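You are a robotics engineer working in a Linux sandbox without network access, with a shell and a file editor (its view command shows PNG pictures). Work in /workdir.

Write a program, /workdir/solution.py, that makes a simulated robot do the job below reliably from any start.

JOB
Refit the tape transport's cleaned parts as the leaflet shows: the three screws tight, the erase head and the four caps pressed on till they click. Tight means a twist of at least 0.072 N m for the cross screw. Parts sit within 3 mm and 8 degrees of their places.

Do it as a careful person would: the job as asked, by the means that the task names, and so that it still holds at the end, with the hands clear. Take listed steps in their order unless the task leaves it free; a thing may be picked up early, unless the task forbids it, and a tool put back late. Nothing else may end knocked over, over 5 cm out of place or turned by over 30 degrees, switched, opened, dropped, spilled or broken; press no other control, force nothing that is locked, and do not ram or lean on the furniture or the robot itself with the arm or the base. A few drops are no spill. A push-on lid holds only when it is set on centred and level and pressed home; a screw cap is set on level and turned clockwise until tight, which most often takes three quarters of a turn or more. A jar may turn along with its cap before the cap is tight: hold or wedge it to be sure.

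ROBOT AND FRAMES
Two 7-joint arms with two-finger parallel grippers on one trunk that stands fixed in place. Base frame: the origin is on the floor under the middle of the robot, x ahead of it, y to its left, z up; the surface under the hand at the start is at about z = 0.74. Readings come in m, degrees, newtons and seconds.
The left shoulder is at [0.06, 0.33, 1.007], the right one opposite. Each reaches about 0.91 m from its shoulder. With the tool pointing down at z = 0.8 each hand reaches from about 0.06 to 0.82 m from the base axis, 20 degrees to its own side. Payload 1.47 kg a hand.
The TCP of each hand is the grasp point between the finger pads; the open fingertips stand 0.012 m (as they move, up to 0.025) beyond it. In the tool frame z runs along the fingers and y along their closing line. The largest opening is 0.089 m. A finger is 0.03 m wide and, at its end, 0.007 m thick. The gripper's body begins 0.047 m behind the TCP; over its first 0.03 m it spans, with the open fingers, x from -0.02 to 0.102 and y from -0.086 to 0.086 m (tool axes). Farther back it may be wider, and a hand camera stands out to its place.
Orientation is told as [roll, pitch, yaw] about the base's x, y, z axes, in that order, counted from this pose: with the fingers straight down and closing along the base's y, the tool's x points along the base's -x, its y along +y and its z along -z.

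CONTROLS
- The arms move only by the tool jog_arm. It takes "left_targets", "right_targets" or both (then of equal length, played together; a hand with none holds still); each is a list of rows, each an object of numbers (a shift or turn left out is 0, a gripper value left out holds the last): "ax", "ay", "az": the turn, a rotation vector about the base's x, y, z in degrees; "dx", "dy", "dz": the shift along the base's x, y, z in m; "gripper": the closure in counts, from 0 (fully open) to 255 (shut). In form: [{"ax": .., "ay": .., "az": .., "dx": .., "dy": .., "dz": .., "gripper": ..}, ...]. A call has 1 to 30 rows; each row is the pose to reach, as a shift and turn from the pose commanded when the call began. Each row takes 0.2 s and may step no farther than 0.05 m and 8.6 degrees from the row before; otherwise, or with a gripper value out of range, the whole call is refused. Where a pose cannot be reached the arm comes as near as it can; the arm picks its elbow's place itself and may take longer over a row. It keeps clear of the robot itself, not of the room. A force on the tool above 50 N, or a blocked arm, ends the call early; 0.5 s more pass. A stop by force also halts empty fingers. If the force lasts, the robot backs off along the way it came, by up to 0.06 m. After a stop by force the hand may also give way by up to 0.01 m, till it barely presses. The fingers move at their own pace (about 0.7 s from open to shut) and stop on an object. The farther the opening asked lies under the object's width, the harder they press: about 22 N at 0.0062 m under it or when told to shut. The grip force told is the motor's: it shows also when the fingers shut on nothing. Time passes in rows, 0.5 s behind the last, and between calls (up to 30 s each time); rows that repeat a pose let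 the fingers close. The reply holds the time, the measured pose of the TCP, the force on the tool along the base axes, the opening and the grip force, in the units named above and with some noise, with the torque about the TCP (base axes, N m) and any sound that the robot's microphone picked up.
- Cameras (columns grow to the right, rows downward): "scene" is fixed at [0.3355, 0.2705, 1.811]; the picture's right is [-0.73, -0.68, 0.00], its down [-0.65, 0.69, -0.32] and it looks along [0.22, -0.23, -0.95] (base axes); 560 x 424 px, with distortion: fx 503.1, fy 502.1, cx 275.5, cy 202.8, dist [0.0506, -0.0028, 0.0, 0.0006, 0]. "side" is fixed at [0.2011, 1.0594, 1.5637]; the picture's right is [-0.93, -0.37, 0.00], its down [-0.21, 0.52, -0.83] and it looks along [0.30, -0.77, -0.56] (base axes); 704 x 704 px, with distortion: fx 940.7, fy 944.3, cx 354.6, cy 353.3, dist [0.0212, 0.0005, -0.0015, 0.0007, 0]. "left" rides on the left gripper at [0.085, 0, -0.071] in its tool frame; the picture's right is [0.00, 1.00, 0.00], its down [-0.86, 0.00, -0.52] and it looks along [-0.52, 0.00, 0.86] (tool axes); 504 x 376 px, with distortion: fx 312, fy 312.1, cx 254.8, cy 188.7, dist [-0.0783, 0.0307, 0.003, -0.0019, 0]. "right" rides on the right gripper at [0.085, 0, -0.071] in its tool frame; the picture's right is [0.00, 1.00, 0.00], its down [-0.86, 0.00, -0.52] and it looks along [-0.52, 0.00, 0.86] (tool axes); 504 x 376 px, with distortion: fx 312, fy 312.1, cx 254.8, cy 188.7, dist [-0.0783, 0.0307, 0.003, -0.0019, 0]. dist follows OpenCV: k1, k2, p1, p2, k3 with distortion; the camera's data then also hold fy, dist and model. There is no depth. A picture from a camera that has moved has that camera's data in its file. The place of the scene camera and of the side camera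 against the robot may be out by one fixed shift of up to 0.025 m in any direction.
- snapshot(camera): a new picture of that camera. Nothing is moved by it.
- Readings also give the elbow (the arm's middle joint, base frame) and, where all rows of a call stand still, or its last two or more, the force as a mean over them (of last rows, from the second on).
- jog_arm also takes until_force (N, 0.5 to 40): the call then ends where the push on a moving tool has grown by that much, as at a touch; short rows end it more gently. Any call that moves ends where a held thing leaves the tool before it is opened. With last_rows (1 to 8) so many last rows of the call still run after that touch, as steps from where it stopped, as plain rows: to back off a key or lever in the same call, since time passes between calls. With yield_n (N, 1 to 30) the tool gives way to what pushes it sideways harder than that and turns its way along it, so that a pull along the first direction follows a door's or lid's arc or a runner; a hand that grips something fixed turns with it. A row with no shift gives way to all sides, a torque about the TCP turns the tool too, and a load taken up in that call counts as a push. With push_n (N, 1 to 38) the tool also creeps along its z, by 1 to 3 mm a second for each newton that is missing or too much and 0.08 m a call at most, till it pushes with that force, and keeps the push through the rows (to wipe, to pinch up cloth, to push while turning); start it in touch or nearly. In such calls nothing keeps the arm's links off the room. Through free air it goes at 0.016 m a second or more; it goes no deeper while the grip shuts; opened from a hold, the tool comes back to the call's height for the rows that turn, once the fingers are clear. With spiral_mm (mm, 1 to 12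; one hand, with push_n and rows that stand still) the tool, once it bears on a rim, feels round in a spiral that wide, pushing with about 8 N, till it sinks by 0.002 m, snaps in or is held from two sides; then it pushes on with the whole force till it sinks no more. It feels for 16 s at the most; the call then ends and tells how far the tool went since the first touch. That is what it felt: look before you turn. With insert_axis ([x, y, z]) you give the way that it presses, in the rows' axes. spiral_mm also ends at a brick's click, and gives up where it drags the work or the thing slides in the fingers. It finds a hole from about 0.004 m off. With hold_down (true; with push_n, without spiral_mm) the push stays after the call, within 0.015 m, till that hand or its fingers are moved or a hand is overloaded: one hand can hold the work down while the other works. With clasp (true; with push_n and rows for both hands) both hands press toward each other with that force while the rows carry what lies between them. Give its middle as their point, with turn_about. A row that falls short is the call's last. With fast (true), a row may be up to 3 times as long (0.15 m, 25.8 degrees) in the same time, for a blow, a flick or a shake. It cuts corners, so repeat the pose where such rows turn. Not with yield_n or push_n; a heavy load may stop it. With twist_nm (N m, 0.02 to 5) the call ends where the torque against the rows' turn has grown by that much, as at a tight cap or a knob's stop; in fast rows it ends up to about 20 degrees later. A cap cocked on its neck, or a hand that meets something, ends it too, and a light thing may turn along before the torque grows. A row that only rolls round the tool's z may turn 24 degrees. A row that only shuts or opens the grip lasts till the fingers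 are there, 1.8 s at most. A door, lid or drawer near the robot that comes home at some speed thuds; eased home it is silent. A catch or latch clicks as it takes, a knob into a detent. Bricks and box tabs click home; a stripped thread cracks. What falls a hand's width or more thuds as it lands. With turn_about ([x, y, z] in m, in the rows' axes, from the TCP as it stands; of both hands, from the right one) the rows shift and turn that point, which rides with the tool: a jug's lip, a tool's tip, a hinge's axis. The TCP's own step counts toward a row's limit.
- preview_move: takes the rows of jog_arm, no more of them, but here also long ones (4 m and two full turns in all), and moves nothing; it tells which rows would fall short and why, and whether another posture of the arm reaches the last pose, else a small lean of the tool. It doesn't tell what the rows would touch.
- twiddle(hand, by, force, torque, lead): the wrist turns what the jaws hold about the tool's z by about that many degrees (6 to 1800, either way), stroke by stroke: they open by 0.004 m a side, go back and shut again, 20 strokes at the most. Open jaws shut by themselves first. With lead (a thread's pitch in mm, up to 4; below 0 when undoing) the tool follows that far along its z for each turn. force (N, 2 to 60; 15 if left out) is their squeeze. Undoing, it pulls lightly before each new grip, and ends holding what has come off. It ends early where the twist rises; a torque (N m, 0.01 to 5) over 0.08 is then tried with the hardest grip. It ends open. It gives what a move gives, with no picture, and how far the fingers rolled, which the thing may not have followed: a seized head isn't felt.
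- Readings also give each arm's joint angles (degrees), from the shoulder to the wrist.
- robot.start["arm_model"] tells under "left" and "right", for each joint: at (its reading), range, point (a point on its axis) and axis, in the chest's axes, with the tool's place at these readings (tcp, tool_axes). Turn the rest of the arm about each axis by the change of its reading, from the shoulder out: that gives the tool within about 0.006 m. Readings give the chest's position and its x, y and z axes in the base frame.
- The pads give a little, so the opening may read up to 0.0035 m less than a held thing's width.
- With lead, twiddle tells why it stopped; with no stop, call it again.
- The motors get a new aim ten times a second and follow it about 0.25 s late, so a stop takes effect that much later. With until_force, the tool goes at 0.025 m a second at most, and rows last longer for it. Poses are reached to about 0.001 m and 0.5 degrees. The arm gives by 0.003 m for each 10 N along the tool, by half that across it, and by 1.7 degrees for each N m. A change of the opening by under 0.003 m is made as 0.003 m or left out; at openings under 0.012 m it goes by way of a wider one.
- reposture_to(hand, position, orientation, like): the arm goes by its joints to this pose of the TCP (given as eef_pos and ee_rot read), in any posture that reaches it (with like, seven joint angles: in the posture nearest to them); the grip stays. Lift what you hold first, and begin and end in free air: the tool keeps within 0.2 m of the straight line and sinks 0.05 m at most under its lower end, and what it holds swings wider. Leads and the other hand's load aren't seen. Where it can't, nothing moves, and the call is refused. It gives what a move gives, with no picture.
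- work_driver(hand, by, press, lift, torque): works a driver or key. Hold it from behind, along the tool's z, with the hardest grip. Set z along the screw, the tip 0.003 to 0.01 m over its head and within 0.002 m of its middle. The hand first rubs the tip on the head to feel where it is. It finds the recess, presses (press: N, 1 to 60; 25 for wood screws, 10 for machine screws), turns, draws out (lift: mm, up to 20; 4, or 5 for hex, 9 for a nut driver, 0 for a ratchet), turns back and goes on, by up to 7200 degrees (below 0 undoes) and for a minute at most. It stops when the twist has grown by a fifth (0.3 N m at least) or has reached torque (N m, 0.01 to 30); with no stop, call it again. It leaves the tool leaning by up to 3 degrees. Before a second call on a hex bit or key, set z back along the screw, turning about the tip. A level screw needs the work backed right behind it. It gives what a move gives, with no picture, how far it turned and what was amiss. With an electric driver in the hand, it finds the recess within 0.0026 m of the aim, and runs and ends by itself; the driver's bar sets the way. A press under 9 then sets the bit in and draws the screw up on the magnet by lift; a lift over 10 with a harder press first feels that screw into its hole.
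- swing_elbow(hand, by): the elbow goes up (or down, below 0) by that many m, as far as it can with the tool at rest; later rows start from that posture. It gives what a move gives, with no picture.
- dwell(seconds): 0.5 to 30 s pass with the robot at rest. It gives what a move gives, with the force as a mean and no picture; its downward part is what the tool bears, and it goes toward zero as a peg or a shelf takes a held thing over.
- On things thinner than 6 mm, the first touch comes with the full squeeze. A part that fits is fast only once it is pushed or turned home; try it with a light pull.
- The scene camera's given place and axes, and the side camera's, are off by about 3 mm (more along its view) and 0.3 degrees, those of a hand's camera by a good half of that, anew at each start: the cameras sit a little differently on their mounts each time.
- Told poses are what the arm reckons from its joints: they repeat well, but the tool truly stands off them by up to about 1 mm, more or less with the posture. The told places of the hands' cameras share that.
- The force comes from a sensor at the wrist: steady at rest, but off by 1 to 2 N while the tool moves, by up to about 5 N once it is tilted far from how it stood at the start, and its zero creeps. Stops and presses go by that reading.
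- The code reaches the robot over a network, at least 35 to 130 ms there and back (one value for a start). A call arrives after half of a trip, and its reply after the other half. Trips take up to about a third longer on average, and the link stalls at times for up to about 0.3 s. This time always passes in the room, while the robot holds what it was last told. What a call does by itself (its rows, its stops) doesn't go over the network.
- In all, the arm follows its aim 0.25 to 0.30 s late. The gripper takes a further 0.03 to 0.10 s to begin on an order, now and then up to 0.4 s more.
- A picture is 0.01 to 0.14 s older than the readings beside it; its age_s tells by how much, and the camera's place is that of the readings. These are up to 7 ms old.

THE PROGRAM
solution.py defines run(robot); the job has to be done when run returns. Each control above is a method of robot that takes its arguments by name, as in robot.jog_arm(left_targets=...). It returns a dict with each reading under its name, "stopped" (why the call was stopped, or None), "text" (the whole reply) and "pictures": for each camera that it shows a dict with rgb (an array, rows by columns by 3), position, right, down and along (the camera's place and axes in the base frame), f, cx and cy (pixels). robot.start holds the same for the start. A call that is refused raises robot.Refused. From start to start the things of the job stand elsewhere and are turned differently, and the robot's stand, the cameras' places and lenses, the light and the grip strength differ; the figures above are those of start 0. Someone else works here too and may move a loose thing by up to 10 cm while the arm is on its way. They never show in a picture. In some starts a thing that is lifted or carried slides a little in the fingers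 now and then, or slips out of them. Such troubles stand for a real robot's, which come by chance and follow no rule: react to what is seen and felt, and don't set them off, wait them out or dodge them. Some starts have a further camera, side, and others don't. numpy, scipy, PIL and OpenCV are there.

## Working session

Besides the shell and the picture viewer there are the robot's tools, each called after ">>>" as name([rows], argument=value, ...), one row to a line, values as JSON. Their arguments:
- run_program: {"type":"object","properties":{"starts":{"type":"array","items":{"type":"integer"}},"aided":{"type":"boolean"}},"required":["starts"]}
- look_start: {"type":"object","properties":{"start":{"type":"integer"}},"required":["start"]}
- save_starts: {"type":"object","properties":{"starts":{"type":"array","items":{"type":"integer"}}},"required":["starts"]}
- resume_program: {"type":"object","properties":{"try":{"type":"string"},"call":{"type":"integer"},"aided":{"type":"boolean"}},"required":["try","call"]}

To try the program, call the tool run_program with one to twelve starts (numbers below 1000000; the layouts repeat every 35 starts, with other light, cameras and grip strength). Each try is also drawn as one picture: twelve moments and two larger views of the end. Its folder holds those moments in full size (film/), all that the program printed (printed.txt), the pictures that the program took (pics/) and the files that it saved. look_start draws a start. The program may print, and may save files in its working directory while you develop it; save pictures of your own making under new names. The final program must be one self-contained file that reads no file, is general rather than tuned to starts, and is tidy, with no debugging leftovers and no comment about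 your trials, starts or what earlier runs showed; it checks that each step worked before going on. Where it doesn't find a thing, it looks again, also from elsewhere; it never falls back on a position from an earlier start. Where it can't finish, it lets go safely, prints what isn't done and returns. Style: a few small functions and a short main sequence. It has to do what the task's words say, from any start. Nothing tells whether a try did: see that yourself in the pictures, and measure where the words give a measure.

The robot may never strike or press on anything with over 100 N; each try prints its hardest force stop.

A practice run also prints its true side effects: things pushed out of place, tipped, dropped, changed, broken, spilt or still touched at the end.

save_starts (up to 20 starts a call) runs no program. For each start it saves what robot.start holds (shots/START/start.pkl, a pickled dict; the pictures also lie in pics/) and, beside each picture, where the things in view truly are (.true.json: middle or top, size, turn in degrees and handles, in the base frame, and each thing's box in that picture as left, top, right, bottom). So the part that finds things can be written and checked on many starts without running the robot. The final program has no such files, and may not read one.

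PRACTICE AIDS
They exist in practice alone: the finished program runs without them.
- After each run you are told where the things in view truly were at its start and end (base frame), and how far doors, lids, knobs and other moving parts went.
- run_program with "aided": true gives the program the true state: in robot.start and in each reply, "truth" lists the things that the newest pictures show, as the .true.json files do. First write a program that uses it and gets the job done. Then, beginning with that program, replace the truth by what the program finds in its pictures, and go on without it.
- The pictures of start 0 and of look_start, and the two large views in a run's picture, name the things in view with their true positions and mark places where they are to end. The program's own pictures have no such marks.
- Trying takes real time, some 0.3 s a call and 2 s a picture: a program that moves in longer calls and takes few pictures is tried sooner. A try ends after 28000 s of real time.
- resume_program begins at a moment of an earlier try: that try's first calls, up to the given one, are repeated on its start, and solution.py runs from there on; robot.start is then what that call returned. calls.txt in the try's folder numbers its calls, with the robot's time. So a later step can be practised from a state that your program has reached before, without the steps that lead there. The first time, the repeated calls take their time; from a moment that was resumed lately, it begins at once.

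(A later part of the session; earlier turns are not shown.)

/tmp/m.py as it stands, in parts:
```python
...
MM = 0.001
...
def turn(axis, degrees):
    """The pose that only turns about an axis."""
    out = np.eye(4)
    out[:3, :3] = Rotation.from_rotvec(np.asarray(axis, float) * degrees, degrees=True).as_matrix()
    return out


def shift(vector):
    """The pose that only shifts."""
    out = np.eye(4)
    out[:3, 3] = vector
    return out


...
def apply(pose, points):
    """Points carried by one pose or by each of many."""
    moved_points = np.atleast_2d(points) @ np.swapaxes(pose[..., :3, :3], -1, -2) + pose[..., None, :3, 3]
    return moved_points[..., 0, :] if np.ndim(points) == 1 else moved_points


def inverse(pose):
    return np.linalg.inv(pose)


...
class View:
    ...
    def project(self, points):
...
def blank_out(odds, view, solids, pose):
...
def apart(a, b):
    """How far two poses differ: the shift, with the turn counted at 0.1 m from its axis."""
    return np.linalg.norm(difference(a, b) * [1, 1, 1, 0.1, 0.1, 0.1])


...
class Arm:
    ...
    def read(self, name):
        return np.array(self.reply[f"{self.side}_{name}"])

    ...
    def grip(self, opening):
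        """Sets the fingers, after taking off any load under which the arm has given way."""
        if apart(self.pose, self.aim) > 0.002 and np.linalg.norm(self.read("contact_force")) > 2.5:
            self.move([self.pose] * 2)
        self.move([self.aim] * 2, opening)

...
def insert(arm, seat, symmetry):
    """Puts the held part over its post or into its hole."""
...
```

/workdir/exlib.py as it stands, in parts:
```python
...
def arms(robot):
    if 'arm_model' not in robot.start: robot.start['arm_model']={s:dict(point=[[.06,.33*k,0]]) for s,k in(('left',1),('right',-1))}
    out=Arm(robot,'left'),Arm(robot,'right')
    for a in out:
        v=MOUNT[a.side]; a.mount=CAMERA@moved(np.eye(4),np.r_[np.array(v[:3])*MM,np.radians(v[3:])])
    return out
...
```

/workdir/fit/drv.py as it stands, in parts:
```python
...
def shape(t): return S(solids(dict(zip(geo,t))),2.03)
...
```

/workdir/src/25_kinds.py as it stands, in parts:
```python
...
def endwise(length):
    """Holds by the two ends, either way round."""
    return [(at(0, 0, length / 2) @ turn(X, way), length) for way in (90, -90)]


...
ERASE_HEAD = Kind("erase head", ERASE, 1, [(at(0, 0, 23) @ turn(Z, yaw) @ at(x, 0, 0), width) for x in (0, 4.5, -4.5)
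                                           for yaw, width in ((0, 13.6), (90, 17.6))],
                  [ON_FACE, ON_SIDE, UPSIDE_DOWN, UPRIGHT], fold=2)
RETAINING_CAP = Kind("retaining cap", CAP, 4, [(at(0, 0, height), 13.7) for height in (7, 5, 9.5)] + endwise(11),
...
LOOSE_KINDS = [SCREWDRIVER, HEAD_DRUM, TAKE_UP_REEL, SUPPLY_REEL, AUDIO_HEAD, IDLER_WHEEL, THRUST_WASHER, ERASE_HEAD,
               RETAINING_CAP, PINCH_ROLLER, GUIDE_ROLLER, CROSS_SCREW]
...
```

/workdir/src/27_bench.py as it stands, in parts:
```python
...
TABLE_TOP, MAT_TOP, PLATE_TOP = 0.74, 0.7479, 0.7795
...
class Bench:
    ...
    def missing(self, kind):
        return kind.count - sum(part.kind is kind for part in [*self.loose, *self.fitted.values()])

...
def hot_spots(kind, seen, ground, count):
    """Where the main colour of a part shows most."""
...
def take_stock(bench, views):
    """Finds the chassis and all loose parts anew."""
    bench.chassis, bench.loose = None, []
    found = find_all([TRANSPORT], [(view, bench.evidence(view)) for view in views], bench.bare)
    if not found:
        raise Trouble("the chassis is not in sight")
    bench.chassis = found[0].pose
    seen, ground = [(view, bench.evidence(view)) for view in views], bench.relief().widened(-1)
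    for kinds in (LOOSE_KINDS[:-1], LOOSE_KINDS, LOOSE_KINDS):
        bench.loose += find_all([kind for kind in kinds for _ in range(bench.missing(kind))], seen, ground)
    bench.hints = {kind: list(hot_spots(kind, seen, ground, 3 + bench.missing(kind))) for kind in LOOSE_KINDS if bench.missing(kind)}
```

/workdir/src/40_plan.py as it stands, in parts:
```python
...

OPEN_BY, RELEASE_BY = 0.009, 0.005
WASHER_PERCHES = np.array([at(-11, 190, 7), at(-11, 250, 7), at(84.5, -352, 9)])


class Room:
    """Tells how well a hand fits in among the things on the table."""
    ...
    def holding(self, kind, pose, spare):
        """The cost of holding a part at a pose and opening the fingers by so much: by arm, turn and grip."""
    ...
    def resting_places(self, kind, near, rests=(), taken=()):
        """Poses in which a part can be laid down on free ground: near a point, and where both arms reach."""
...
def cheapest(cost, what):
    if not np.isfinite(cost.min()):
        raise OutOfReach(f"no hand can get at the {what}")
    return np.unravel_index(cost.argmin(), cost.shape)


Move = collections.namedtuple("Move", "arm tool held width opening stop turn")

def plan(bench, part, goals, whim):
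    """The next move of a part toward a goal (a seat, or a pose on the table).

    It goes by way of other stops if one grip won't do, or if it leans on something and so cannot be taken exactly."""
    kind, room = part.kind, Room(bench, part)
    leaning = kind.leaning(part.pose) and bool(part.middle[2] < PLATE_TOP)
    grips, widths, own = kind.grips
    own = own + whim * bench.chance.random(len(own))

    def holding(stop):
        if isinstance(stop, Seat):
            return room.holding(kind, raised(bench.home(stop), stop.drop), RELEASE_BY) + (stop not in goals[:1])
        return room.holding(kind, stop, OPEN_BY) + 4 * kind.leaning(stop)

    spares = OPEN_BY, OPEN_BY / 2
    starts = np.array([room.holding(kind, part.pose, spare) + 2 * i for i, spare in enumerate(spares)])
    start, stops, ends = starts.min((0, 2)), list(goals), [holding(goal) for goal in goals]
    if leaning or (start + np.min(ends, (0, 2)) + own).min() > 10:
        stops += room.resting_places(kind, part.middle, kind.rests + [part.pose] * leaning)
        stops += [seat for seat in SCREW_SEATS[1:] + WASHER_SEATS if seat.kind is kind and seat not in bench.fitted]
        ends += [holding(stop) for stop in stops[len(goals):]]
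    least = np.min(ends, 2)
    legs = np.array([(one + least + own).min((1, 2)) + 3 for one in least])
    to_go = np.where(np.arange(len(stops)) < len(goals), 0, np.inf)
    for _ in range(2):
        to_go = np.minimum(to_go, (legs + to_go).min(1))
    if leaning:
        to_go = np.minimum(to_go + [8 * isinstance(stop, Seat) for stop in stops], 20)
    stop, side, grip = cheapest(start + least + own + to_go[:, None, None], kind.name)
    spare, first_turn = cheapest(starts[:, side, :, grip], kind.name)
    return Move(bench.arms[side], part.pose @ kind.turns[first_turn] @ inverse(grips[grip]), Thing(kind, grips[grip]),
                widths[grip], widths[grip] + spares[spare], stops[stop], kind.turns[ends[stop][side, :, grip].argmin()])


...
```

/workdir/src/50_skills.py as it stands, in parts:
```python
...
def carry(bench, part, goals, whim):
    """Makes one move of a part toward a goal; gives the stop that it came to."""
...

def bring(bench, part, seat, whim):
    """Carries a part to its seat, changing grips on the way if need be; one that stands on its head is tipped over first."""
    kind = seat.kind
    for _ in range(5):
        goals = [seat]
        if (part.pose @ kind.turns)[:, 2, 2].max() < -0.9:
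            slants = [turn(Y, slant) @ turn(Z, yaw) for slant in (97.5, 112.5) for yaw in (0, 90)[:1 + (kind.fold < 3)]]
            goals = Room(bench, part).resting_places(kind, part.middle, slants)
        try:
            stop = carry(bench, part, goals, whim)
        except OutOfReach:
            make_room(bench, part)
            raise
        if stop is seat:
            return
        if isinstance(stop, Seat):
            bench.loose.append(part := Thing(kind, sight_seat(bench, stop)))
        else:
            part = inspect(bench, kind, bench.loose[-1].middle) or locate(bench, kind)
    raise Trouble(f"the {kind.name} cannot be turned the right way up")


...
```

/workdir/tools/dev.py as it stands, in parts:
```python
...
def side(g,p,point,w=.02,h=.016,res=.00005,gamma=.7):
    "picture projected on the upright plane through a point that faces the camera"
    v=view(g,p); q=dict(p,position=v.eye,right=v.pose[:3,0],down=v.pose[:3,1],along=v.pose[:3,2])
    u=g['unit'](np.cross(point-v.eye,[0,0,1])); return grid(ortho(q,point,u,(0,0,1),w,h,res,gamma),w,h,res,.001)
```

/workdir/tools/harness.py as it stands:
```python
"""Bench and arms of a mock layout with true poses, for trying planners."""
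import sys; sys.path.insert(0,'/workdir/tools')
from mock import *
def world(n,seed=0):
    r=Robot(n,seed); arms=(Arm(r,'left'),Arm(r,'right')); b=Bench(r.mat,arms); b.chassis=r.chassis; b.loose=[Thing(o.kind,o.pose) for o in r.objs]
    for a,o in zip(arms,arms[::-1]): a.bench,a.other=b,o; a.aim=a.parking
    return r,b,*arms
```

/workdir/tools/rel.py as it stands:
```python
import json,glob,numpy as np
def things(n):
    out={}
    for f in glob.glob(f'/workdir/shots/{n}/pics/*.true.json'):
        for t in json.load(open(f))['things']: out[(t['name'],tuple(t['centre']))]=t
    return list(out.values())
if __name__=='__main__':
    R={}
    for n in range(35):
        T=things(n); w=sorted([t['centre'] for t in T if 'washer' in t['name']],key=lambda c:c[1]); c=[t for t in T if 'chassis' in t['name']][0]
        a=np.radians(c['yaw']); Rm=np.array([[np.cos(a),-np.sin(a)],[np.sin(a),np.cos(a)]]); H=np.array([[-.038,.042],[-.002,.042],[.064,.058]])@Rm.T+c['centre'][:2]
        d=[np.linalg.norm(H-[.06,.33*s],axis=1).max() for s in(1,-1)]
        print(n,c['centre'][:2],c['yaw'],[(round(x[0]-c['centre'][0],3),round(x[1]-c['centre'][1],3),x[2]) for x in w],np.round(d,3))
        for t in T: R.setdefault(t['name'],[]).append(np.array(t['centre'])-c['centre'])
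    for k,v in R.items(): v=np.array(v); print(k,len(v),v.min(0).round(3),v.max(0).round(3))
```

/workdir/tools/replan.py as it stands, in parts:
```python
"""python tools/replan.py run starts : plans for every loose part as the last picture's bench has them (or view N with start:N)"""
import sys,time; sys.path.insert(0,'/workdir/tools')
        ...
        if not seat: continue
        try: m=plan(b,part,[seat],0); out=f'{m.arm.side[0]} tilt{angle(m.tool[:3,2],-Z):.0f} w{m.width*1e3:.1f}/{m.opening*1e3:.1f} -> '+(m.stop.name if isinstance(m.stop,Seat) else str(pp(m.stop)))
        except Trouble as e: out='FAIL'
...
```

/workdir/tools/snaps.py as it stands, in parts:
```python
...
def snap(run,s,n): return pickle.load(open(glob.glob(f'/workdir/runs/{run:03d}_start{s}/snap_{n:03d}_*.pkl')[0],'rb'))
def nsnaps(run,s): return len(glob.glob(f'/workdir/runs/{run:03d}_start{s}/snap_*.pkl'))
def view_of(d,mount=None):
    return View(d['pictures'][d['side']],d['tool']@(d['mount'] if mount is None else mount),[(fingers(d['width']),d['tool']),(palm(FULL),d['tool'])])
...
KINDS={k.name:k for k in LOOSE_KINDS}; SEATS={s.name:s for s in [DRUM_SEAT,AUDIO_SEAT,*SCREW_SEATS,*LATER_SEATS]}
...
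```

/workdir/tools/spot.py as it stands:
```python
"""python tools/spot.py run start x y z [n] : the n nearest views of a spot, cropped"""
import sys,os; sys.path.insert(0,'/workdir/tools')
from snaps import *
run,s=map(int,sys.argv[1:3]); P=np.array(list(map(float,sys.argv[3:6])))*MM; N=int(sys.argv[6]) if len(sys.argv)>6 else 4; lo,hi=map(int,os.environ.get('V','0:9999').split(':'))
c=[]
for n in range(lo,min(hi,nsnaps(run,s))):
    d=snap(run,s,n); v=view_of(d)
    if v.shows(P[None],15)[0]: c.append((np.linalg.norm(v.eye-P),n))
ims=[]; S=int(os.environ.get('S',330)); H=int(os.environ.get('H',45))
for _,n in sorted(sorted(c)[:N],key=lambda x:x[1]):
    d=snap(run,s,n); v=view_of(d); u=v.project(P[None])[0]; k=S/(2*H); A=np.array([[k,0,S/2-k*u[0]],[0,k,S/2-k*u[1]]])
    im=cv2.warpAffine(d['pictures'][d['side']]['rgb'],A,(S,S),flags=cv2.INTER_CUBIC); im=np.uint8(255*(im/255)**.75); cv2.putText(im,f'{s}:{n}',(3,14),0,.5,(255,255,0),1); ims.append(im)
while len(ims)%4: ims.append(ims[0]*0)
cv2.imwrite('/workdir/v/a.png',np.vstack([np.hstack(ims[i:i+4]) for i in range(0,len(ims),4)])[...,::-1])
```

```bash
cd /workdir; python - <<'E'
p='src/27_bench.py'; s=open(p).read()
s=s.replace("""    bench.hints = {kind: list(hot_spots(kind, seen, ground, 3 + bench.missing(kind))) for kind in LOOSE_KINDS if bench.missing(kind)}""",
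"""    bench.hints = {kind: list(hot_spots(kind, seen, ground, 2 + 2 * bench.missing(kind))) for kind in LOOSE_KINDS}""")
open(p,'w').write(s)
p='src/25_kinds.py'; s=open(p).read()
s=s.replace("""for yaw, width in ((0, 13.6), (90, 17.6))],
""","""for yaw, width in ((0, 13.6), (90, 17.6))] + endwise(32),
""")
open(p,'w').write(s)
p='src/40_plan.py'; s=open(p).read()
s=s.replace('''def plan(bench, part, goals, whim):
    """The next move of a part toward a goal (a seat, or a pose on the table).

    It goes by way of other stops if one grip won't do, or if it leans on something and so cannot be taken exactly."""
    kind, room = part.kind, Room(bench, part)
    leaning = kind.leaning(part.pose) and bool(part.middle[2] < PLATE_TOP)
''','''def ways_to_take(room, part):
    """The pose at which a part is taken, with the costs by spare opening, arm, turn and grip.

    Where no hand can get at it as it lies, that pose is a little askew: the fingers will turn it so."""
    middle = shift(part.middle)
    for slant, axes in ((0, [Z]), (10, [Z, -Z]), (20, [Z, -Z]), (12, [X, -X, Y, -Y])):
        poses = [middle @ turn(axis, slant) @ inverse(middle) @ part.pose for axis in axes]
        costs = np.array([[room.holding(part.kind, pose, spare) + 2 * i for i, spare in enumerate(SPARES)] for pose in poses])
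        if np.isfinite(costs.min()):
            break
    best = cheapest(costs, part.kind.name)[0]
    return poses[best], costs[best]


def plan(bench, part, goals, whim):
    """The next move of a part toward a goal (a seat, or a pose on the table).

    It goes by way of other stops if one grip won't do, or if the part leans on something or cannot be taken exactly."""
    kind, room = part.kind, Room(bench, part)
    pose, starts = ways_to_take(room, part)
    leaning = apart(pose, part.pose) > MM or (kind.leaning(pose) and bool(part.middle[2] < PLATE_TOP))
''')
s=s.replace('''    spares = OPEN_BY, OPEN_BY / 2
    starts = np.array([room.holding(kind, part.pose, spare) + 2 * i for i, spare in enumerate(spares)])
''','')
s=s.replace("kind.rests + [part.pose] * leaning","kind.rests + [pose] * leaning")
s=s.replace("return Move(bench.arms[side], part.pose @ kind.turns[first_turn]","return Move(bench.arms[side], pose @ kind.turns[first_turn]")
s=s.replace("widths[grip] + spares[spare]","widths[grip] + SPARES[spare]")
s=s.replace("OPEN_BY, RELEASE_BY = 0.009, 0.005\n","OPEN_BY, RELEASE_BY = 0.009, 0.005\nSPARES = OPEN_BY, OPEN_BY / 2\n")
open(p,'w').write(s)
p='src/50_skills.py'; s=open(p).read()
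s=s.replace('''def bring(bench, part, seat, whim):
    """Carries a part to its seat, changing grips on the way if need be; one that stands on its head is tipped over first."""
    kind = seat.kind
    for _ in range(5):
        goals = [seat]
        if (part.pose @ kind.turns)[:, 2, 2].max() < -0.9:
            slants = [turn(Y, slant) @ turn(Z, yaw) for slant in (97.5, 112.5) for yaw in (0, 90)[:1 + (kind.fold < 3)]]
            goals = Room(bench, part).resting_places(kind, part.middle, slants)
        try:
            stop = carry(bench, part, goals, whim)
''','''def goals_for(bench, part, seat):
    """Where a part is to go next: to its seat or, if it stands on its head, where it tips over on its side."""
    if (part.pose @ part.kind.turns)[:, 2, 2].max() > -0.9:
        return [seat]
    slants = [turn(Y, slant) @ turn(Z, yaw) for slant in (97.5, 112.5) for yaw in (0, 90)[:1 + (part.kind.fold < 3)]]
    return Room(bench, part).resting_places(part.kind, part.middle, slants)


def bring(bench, part, seat, whim):
    """Carries a part to its seat, changing grips on the way if need be."""
    kind = seat.kind
    for _ in range(5):
        try:
            stop = carry(bench, part, goals_for(bench, part, seat), whim)
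''')
open(p,'w').write(s)
p='tools/replan.py'; s=open(p).read()
s=s.replace("m=plan(b,part,[seat],0); out=f'{m.arm.side[0]} tilt","m=plan(b,part,goals_for(b,part,seat),0); out=f'askew{apart(m.tool@m.held.pose,min(part.pose@part.kind.turns,key=lambda p:apart(p,m.tool@m.held.pose)))/.001745:.0f} {m.arm.side[0]} tilt")
open(p,'w').write(s)
E
timeout 500 python tools/replan.py 28 26:16,2:16,0:16,12:16,3:16,5:16,15:16,7:16,6:16 screw,erase,cap 2>&1 | grep -v "supply cap" | cut -c1-200; tail -3 /tmp/mock20.txt
```

```text
26 erase head [587.7, -277.1, 754.6, 90.0, 0.0, 48.5]  askew0 r tilt30 w17.6/26.6 -> [610.0, -270.0, 746.9, 0.0, 0.0, 0.0] 10.3s
26 retaining cap [792.8, -409.3, 750.9, 180.0, -0.0, -58.0]  askew0 r tilt60 w13.7/22.7 -> [665.1, -410.0, 758.3, 180.0, 67.5, -0.0] 9.1s
Traceback (most recent call last):
  File "/workdir/tools/replan.py", line 12, in <module>
    try: m=plan(b,part,goals_for(b,part,seat),0); out=f'askew{apart(m.tool@m.held.pose,min(part.pose@part.kind.turns,key=lambda p:apart(p,m.tool@m.held.pose)))/.001745:.0f} {m.arm.side[0]} tilt{angle(
           ~~~~^^^^^^^^^^^^^^^^^^^^^^^^^^^^^^^^^
  File "/workdir/src/40_plan.py", line 103, in plan
    stops += room.resting_places(kind, part.middle, kind.rests + [pose] * leaning)
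                                                                 ~~~~~~~^~~~~~~~~
TypeError: can't multiply sequence by non-int of type 'numpy.bool'
   MOCK t=1738 seated head drum
Stopped, as the chassis does not slide. Not done: putting the chassis back.
== layout 20: t=1780 calls 1273 pics 233 cpu 379 seated 19 of 19; tight [1350, 1355, 1355] driver off 2 chassis off [-125.  -40.]
```

```bash
cd /workdir; sed -i 's/leaning = apart(pose, part.pose) > MM or (kind.leaning(pose) and bool(part.middle\[2\] < PLATE_TOP))/leaning = bool(apart(pose, part.pose) > MM or (kind.leaning(pose) and part.middle[2] < PLATE_TOP))/' src/40_plan.py; (timeout 500 python tools/replan.py 28 26:16,2:16,0:16,12:16 screw,erase,cap 2>&1 | grep -v "supply cap" | cut -c1-200 > /tmp/a.txt &) ; timeout 500 python tools/replan.py 28 3:16,5:16,15:16,7:16,6:16 screw,erase,cap 2>&1 | grep -v "supply cap" | cut -c1-200; sleep 10; cat /tmp/a.txt
```

```text
3 erase head [651.5, -366.8, 754.6, 90.0, 0.0, 15.8]  askew0 r tilt30 w17.6/26.6 -> [660.0, -380.0, 746.9, 0.0, 0.0, 0.0] 13.3s
3 retaining cap [607.4, -456.9, 751.1, 180.0, -0.0, -139.3]  askew0 r tilt60 w13.7/22.7 -> [615.1, -200.0, 758.3, 180.0, 67.5, -0.0] 12.8s
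5 erase head [788.4, -113.0, 746.8, 90.0, -0.0, -18.2]  askew0 r tilt60 w17.6/26.6 -> erase head 0.3s
15 retaining cap [764.4, -86.5, 746.9, 0.0, -90.0, -179.3]  askew0 r tilt15 w13.7/22.7 -> [607.3, -175.3, 754.8, 60.0, 90.0, 0.0] 8.1s
15 erase head [649.6, -222.3, 754.7, 90.0, 0.0, 9.2]  askew0 r tilt60 w17.6/26.6 -> erase head 0.4s
7 retaining cap [696.9, -597.2, 746.8, -0.0, -90.0, 89.5]  askew0 r tilt8 w13.7/22.7 -> [432.7, -4.7, 746.9, -120.0, 90.0, 0.0] 8.4s
7 erase head [525.7, 181.8, 754.7, 90.0, 0.0, 120.0]  askew0 l tilt60 w17.6/26.6 -> erase head 0.4s
6 erase head [660.0, -223.5, 754.7, 90.0, 0.0, 0.0]  askew0 r tilt60 w17.6/26.6 -> erase head 0.4s
```

```bash
cd /workdir; sleep 20; cat /tmp/a.txt; sed -i 's/; b.fitted={SE\[k\]:Thing(SE\[k\].kind,p) for k,p in d\[.fitted.\]}/&; b.fitted.setdefault(DRUM_SEAT,Thing(HEAD_DRUM,DRUM_SEAT.pose))/' tools/replan.py;  timeout 500 python tools/replan.py 28 0:16,12:16,3:16,5:16,7:16,6:16,15:16,26:16 screw 2>&1 | cut -c1-200
```

```text
26 erase head [587.7, -277.1, 754.6, 90.0, 0.0, 48.5]  askew0 r tilt30 w17.6/26.6 -> [610.0, -270.0, 746.9, 0.0, 0.0, 0.0] 13.9s
26 retaining cap [792.8, -409.3, 750.9, 180.0, -0.0, -58.0]  askew0 r tilt60 w13.7/22.7 -> [665.1, -410.0, 758.3, 180.0, 67.5, -0.0] 13.4s
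26 retaining cap [789.7, -57.7, 751.1, 180.0, -0.0, 48.8]  askew5 r tilt30 w13.7/18.2 -> [440.0, 0.0, 751.0, 180.0, 0.0, 0.0] 15.2s
26 retaining cap [764.0, -234.1, 746.9, 0.0, -90.0, -174.6]  askew0 r tilt8 w13.7/22.7 -> [442.7, -4.7, 746.9, -120.0, 90.0, 0.0] 8.1s
2 erase head [778.4, -576.5, 748.8, -39.9, 90.0, 28.0]  askew20 r tilt38 w13.6/22.6 -> [518.2, -44.3, 756.7, -120.0, 90.0, 0.0] 14.1s
0 erase head [774.5, -376.2, 748.8, -38.0, 90.0, -108.9]  askew0 r tilt23 w13.6/22.6 -> [448.2, 14.3, 748.8, 120.0, 90.0, 0.0] 13.1s
12 erase head [619.6, -149.9, 754.6, 90.0, 0.0, -20.1]  askew0 r tilt0 w17.6/26.6 -> [640.0, -203.5, 754.7, 90.0, 0.0, 0.0] 12.5s
0 screw [643.9, -442.2, 749.9, -0.0, -82.5, -46.9]  askew0 r tilt60 w8.4/17.4 -> left drum screw 0.9s
0 screw [593.1, -452.8, 749.9, -0.0, -82.5, -11.0]  askew0 r tilt0 w8.4/17.4 -> [545.2, -548.3, 742.1, 0.0, 82.5, 60.0] 2.0s
0 screw [772.4, -330.5, 742.1, 0.0, -82.5, -99.1]  askew20 r tilt8 w8.4/12.9 -> [444.8, 8.3, 742.1, -0.0, 82.5, -120.0] 3.4s
12 screw [767.0, -371.8, 742.0, 0.0, -82.5, -147.0]  askew0 r tilt15 w8.4/17.4 -> [595.2, -241.7, 750.0, -0.0, 82.5, -60.0] 2.1s
12 screw [650.0, -350.6, 749.9, 0.0, -82.5, -67.4]  askew0 r tilt60 w8.4/17.4 -> left drum screw 0.5s
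12 screw [590.2, -183.0, 750.0, 0.0, -82.5, 56.8]  askew0 r tilt8 w8.4/17.4 -> [595.2, -221.7, 750.0, -0.0, 82.5, -60.0] 1.9s
3 screw [793.6, -431.0, 742.1, 0.0, -82.5, -10.8]  askew0 r tilt7 w8.4/17.4 -> [449.6, 40.0, 742.1, 0.0, 82.5, 180.0] 2.1s
3 screw [742.5, -427.6, 750.0, 0.0, -82.5, 22.6]  askew0 r tilt0 w8.4/12.9 -> [449.6, 40.0, 742.1, 0.0, 82.5, 180.0] 2.0s
3 screw [752.8, -208.4, 749.9, 0.0, -82.5, 57.7]  askew0 r tilt60 w8.4/17.4 -> left drum screw 0.4s
5 screw [744.0, -332.3, 750.0, 0.0, -82.5, -134.3]  askew0 r tilt0 w8.4/17.4 -> [444.8, -208.3, 742.1, -0.0, 82.5, 120.0] 1.9s
5 screw [591.3, -330.3, 750.0, -0.0, -82.5, -42.4]  askew0 r tilt0 w8.4/17.4 -> [444.8, -208.3, 742.1, -0.0, 82.5, 120.0] 1.8s
5 screw [773.4, -121.7, 743.8, 0.0, -89.4, 72.0] lean FAIL 0.6s
7 screw [629.1, -371.3, 749.9, -0.0, -82.5, 54.2]  askew0 r tilt0 w8.4/17.4 -> [434.8, -8.3, 742.1, -0.0, 82.5, 120.0] 1.9s
7 screw [644.4, -586.2, 755.6, -180.0, -50.0, -124.3] lean askew0 r tilt3 w4.2/13.2 -> [632.6, -559.5, 763.5, 180.0, -50.0, -4.3] 5.3s
7 screw [747.8, -484.1, 749.9, 0.0, -82.5, -75.3]  askew0 r tilt60 w8.4/17.4 -> left drum screw 0.4s
6 screw [733.2, -586.5, 756.7, -180.0, -48.2, -96.5] lean askew0 r tilt11 w8.4/17.4 -> [554.8, 191.7, 750.0, -0.0, 82.5, 120.0] 5.2s
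6 screw [688.6, -433.2, 749.9, -0.0, -82.5, -67.2]  askew20 r tilt0 w8.4/12.9 -> [654.8, -441.7, 750.0, -0.0, 82.5, -120.0] 3.5s
6 screw [706.2, -283.9, 749.9, 0.0, -82.5, -161.9]  askew0 r tilt0 w8.4/17.4 -> [414.8, -8.3, 742.1, -0.0, 82.5, 120.0] 2.2s
15 screw [586.4, -369.2, 750.0, 0.0, -82.5, 41.5]  askew0 r tilt0 w8.4/17.4 -> [434.8, 8.3, 742.1, -0.0, 82.5, -120.0] 2.2s
15 screw [589.4, -263.4, 749.9, -0.0, -82.5, -108.3]  askew0 r tilt0 w8.4/17.4 -> [434.8, 8.3, 742.1, -0.0, 82.5, -120.0] 2.1s
15 screw [677.6, -398.5, 742.1, 0.0, -82.5, 59.9]  askew0 r tilt0 w8.4/17.4 -> [434.8, 8.3, 742.1, -0.0, 82.5, -120.0] 2.1s
26 screw [735.6, -490.5, 742.0, -0.0, -82.5, 84.4]  askew0 r tilt7 w8.4/17.4 -> [524.8, -198.3, 750.0, -0.0, 82.5, 120.0] 2.2s
26 screw [576.9, -317.1, 749.9, -0.0, -82.5, 169.3]  askew0 r tilt0 w8.4/17.4 -> [444.8, -8.3, 742.1, -0.0, 82.5, 120.0] 2.1s
26 screw [586.7, -382.5, 749.9, -0.0, -82.5, 102.9]  askew0 r tilt0 w8.4/17.4 -> [605.2, -398.3, 750.0, 0.0, 82.5, 60.0] 2.1s
```

```bash
cd /workdir; H=70 python tools/spot.py 28 5 770 -131 744 4; cp v/a.png v/b.png; H=70 python tools/spot.py 28 0 774 -321 744 4; cp v/a.png v/c.png;  H=70 python tools/spot.py 28 6 685 -424 751 4; python -c "
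import cv2,numpy as np
cv2.imwrite('v/a.png',np.vstack([cv2.imread(f'v/{c}.png') for c in 'bca']))"; grep -n "770\.\|773\.\|77[0-9]\.[0-9], -1[23]" runs/028_start5/log.txt | cut -c1-220 | head -20; grep "stock v" runs/028_start5/log.txt | head -1
```

```text
19:   90.0 #57     . L jog_ 10 {'until_force': 5} [618.8, 422.1, 773.8] F[-0.2, 0.4, 0.2] T[-0.05, -0.03, 0.0] w66.7/0.1 
21:   93.5 #59     . L jog_ 2 {} [619.1, 422.1, 770.3] F[-0.8, 0.4, 2.7] T[-0.06, 0.02, 0.0] w58.0/27.5 
90:  209.9 #131    inspect . screw [770.5, -130.9, 743.9]
95:  225.9 #143    -> (R, [747.4, -328.6, 773.2, 180.0, 0.0, 51.0], <screw [-5.5, 0.0, 23.2, 180.0, 82.5, 180.0] []>, 0.0084, 0.0174, [605.2, -191.7, 750.0, -0.0, 82.5, -60.0]) 
96:  225.9 #143   pick <screw [743.9, -332.9, 750.0, 0.0, -82.5, -129.0] [0.34, 1.97, 1.0]> R [747.4, -328.6, 773.2, 180.0, 0.0, 51.0] <screw [-5.5, 0.0, 23.2, 180.0, 82.5, 180.0] []> 0.0084 0.0174
98:  235.6 #147    . R jog_ 6 {'until_force': 3} [747.3, -328.7, 773.3] F[-0.1, -0.1, 0.1] T[0.0, 0.0, 0.0] w17.7/0.1 stopped in row 6 (right hand): FORCE
99:  236.8 #148    . R jog_ 2 {} [747.3, -328.7, 773.3] F[-0.1, -0.1, -0.2] T[0.01, -0.01, 0.0] w8.7/27.7 
101:  245.6 #152    . R jog_ 10 {'until_force': 4} [608.0, -196.7, 773.4] F[0.0, 0.1, 0.2] T[-0.01, -0.06, 0.0] w8.7/28.5 stopped in row 10 (right hand): FORCE
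102:  246.8 #153    . R jog_ 2 {} [607.9, -196.7, 773.4] F[-0.1, 0.0, -0.1] T[0.01, -0.02, 0.0] w13.9/0.1 
112:  270.8 #169    . R jog_ 10 {'until_force': 4} [614.2, -206.9, 773.7] F[-0.1, 0.1, 0.0] T[-0.02, -0.02, 0.01] w8.7/27.9 stopped in row 10 (right hand): FORCE
113:  272.0 #170    . R jog_ 2 {} [614.2, -206.9, 773.7] F[-0.2, 0.3, -0.2] T[-0.04, -0.03, 0.0] w13.9/0.1 
145:  408.2 #247    -> (R, [583.1, -216.9, 773.2, 180.0, 0.0, 27.0], <screw [5.5, 0.0, 23.2, 180.0, -82.5, 180.0] []>, 0.0084, 0.0174, [605.2, -201.7, 750.0, -0.0, 82.5, -60.0]) 
146:  408.2 #247   pick <screw [588.0, -214.4, 750.0, -0.0, -82.5, 27.0] [0.39, 1.97, 1.0]> R [583.1, -216.9, 773.2, 180.0, 0.0, 27.0] <screw [5.5, 0.0, 23.2, 180.0, -82.5, 180.0] []> 0.0084 0.0174
148:  423.6 #253    . R jog_ 6 {'until_force': 3} [583.2, -217.2, 773.4] F[-0.2, -0.3, -0.1] T[0.0, -0.06, 0.01] w18.0/0.2 stopped in row 6 (right hand): FORCE
149:  424.8 #254    . R jog_ 2 {} [583.1, -217.1, 773.3] F[-0.6, 0.0, -0.5] T[0.01, -0.09, 0.0] w8.7/28.2 
151:  433.4 #258    . R jog_ 10 {'until_force': 4} [608.1, -206.6, 773.0] F[-0.2, -0.1, 0.0] T[0.03, -0.05, 0.0] w8.7/27.8 stopped in row 10 (right hand): FORCE
152:  434.6 #259    . R jog_ 2 {} [608.2, -206.6, 773.2] F[-0.2, 0.1, 0.1] T[-0.03, -0.06, -0.01] w13.6/0.0 
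   53.1 #46    stock v 2 chassis [631.6, -25.3, 779.4, 0.0, 0.1, 179.7] missing [] cpu 21
```

View /workdir/v/a.png

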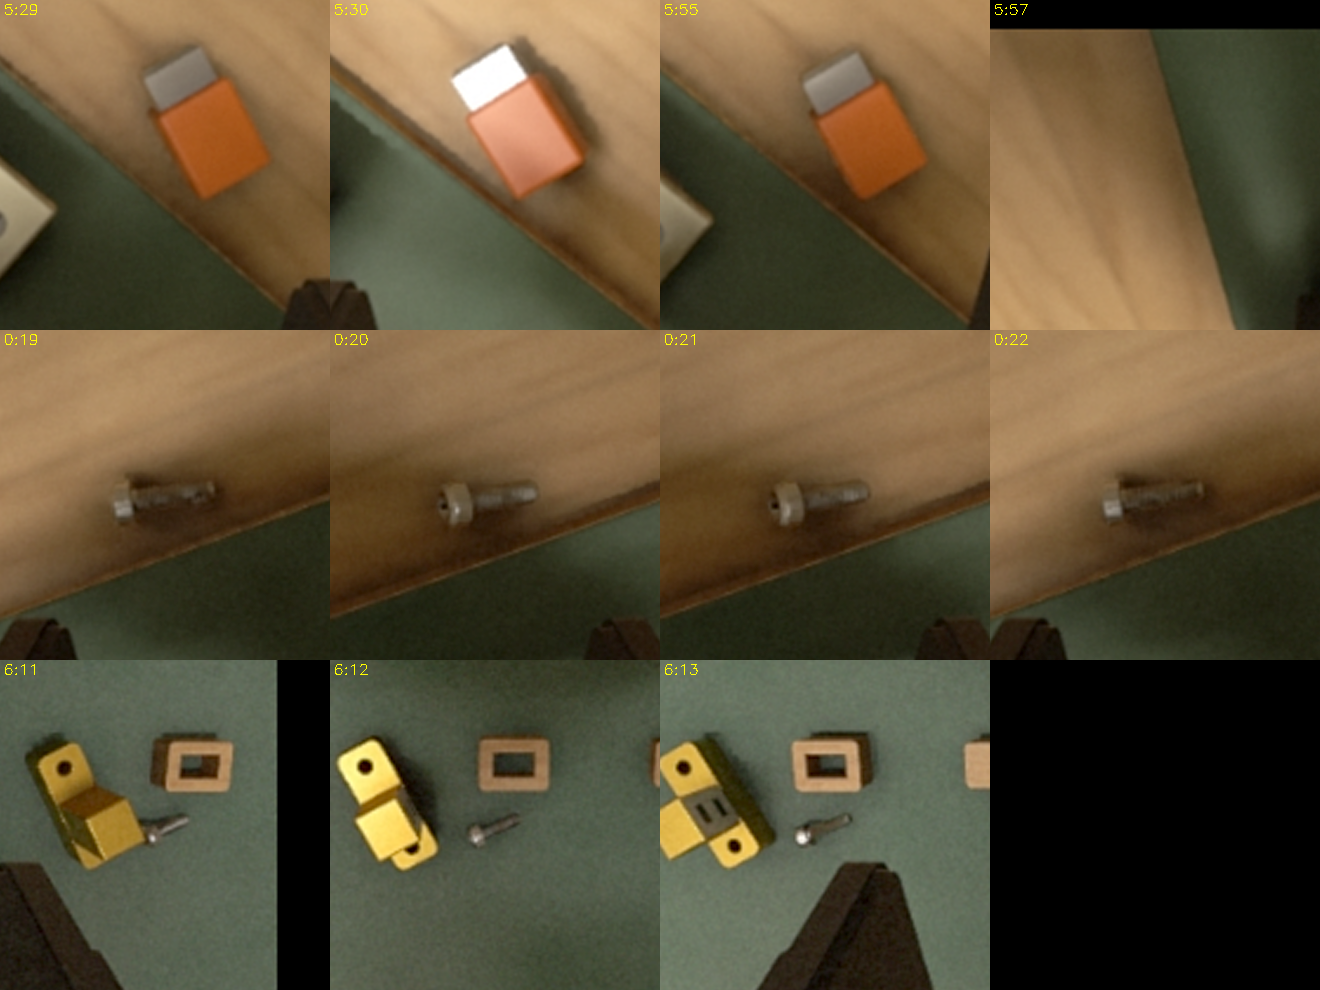

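```bash
cd /workdir; grep -E "inspect . screw|-> <screw|stock v|survey|!!" runs/028_start5/log.txt | cut -c1-170 | head -50; cat tools/restock.py
```

```text
   13.9 #8    survey .
   53.1 #46    stock v 2 chassis [631.6, -25.3, 779.4, 0.0, 0.1, 179.7] missing [] cpu 21
  164.0 #104    inspect . screw [584.3, -323.8, 751.2]
  170.6 #110     -> <screw [589.4, -331.4, 749.9, -0.0, -82.5, -53.6] [0.32, 1.89, 1.0]> 
  170.6 #110    -> <screw [589.4, -331.4, 749.9, -0.0, -82.5, -53.6] [0.32, 1.89, 1.0]> 
  209.9 #131    inspect . screw [770.5, -130.9, 743.9]
  218.3 #137    inspect . screw [750.7, -325.4, 751.2]
  225.9 #143     -> <screw [743.9, -332.9, 750.0, 0.0, -82.5, -129.0] [0.34, 1.97, 1.0]> 
  225.9 #143    -> <screw [743.9, -332.9, 750.0, 0.0, -82.5, -129.0] [0.34, 1.97, 1.0]> 
  248.0 #154   inspect . screw [610.0, -200.0, 751.2]
  254.2 #160    -> <screw [605.9, -191.3, 750.0, 0.0, -82.5, 123.0] [0.32, 1.22, 1.0]> 
  273.2 #171   inspect . screw [610.0, -200.0, 751.2]
  280.2 #177    -> <screw [604.1, -190.6, 750.0, 0.0, -82.5, 123.1] [0.34, 1.48, 1.0]> 
  300.2 #188   inspect . screw [610.0, -200.0, 751.2]
  307.3 #194    -> <screw [606.3, -191.0, 749.9, 0.0, -82.5, 118.6] [0.31, 1.31, 1.0]> 
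  328.6 #202    !! Trouble the right arm stopped: stopped in row 10 (right hand): the held thing left the tool; the commanded pose is now the measured one 
  328.6 #202   survey .
  374.7 #241    stock v 39 chassis [631.4, -25.4, 779.4, 0.1, 0.0, 179.8] missing ['screw'] cpu 25
  374.7 #241    inspect . screw [580.4, -219.2, 751.2]
  408.2 #247     -> <screw [588.0, -214.4, 750.0, -0.0, -82.5, 27.0] [0.39, 1.97, 1.0]> 
  408.2 #247    -> <screw [588.0, -214.4, 750.0, -0.0, -82.5, 27.0] [0.39, 1.97, 1.0]> 
  435.8 #260   inspect . screw [610.0, -210.0, 751.2]
  443.0 #266    -> <screw [606.8, -200.7, 749.9, 0.0, -82.5, 115.4] [0.32, 0.78, 1.0]> 
  453.6 #271    !! Trouble the fingers met something beside the screw 
  455.0 #272    !! Trouble the right arm stopped: stopped in row 5 (right hand): the arm was blocked; the commanded pose is now the measured one 
  455.0 #272    inspect . screw [610.9, -209.4, 751.2]
  456.1 #273     !! Trouble the right arm stopped: stopped in row 2 (right hand): the arm was blocked; the commanded pose is now the measured one 
  461.9 #277   survey .
  462.8 #278    !! Trouble the right arm stopped: stopped in row 2 (right hand): the arm was blocked (forearm on something outside); the commanded pose is now the measure
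  582.8 #353     !! TimeUp  Traceback (most recent call last):
"""python tools/restock.py run starts [first view] : reruns the first survey of runs"""
import sys,time; sys.path.insert(0,'/workdir/tools')
from snaps import *
from rel import things
run=int(sys.argv[1]); v0=int(sys.argv[3]) if len(sys.argv)>3 else 2
for s in map(int,sys.argv[2].split(',')):
    ds=[snap(run,s,n) for n in range(v0,v0+12)]; b=bench_of(ds[-1]); views=[view_of(d) for d in ds]; b.mat=fit_mat(b.mat,views); t0=time.time(); take_stock(b,views)
    bad=[t['name'] for t in things(s%35) if 'chassis' not in t['name'] and any(k.name in t['name'] for k in LOOSE_KINDS) and not any(p.kind.name in t['name'] and np.linalg.norm((p.middle-t['centre'])[:2])<.004 for p in b.loose)] if v0==2 else []
    print(s,f'{time.time()-t0:.0f}s','missing',[k.name for k in LOOSE_KINDS if b.missing(k)],'off',bad,[((p.middle*1e3).round().tolist()[:2],round(float(p.merit)),round(float(p.note[0]),2)) for p in b.loose if p.kind is CROSS_SCREW],flush=True)
```

```bash
cd /workdir; cat > tools/omos.py <<'E'
"""python tools/omos.py run start v0 [x0 x1 y0 y1] : ortho mosaic of a survey, with the noted screws ringed"""
import sys,os; sys.path.insert(0,'/workdir/tools')
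from snaps import *
run,s,v0=map(int,sys.argv[1:4]); x0,x1,y0,y1=map(float,sys.argv[4:8]) if len(sys.argv)>4 else (400,900,-720,100); k=float(os.environ.get('K',1.7))
G=np.stack(np.broadcast_arrays(*np.ogrid[x1:x0:-1/k,y1:y0:-1/k],748.),-1)*MM; out=np.zeros((*G.shape[:2],3),np.uint8); best=np.full(G.shape[:2],9.)
for n in range(v0,v0+12):
    d=snap(run,s,n); v=view_of(d); u=np.float32(v.project(G)); im=d['pictures'][d['side']]['rgb']; ok=(u[...,0]>2)&(u[...,0]<501)&(u[...,1]>2)&(u[...,1]<373)&((G-v.eye)@v.pose[:3,2]>.05)
    hide=np.ones((1,376,504),np.float32)
    for sh,p in v.screens: blank_out(hide,v,sh.solids,p)
    ok&=cv2.remap(hide[0],u[...,0],u[...,1],cv2.INTER_NEAREST)>0; c=np.where(ok,np.linalg.norm(G-v.eye,axis=2),9); m=c<best; best[m]=c[m]; out[m]=cv2.remap(im,u[...,0],u[...,1],cv2.INTER_CUBIC)[m]
out=np.uint8(255*(out/255)**.75); b=snap(run,s,min(v0+12,nsnaps(run,s)-1))['bench']
for name,p in b['loose']:
    m=apply(p,KINDS[name].shape.middle)*1e3; cv2.circle(out,(int((y1-m[1])*k),int((x1-m[0])*k)),int(16*k) if name=='screw' else 2,(255,0,0),1)
cv2.imwrite('/workdir/v/a.png',out[...,::-1])
E
python tools/omos.py 28 5 2
```

```text
(no output)
```

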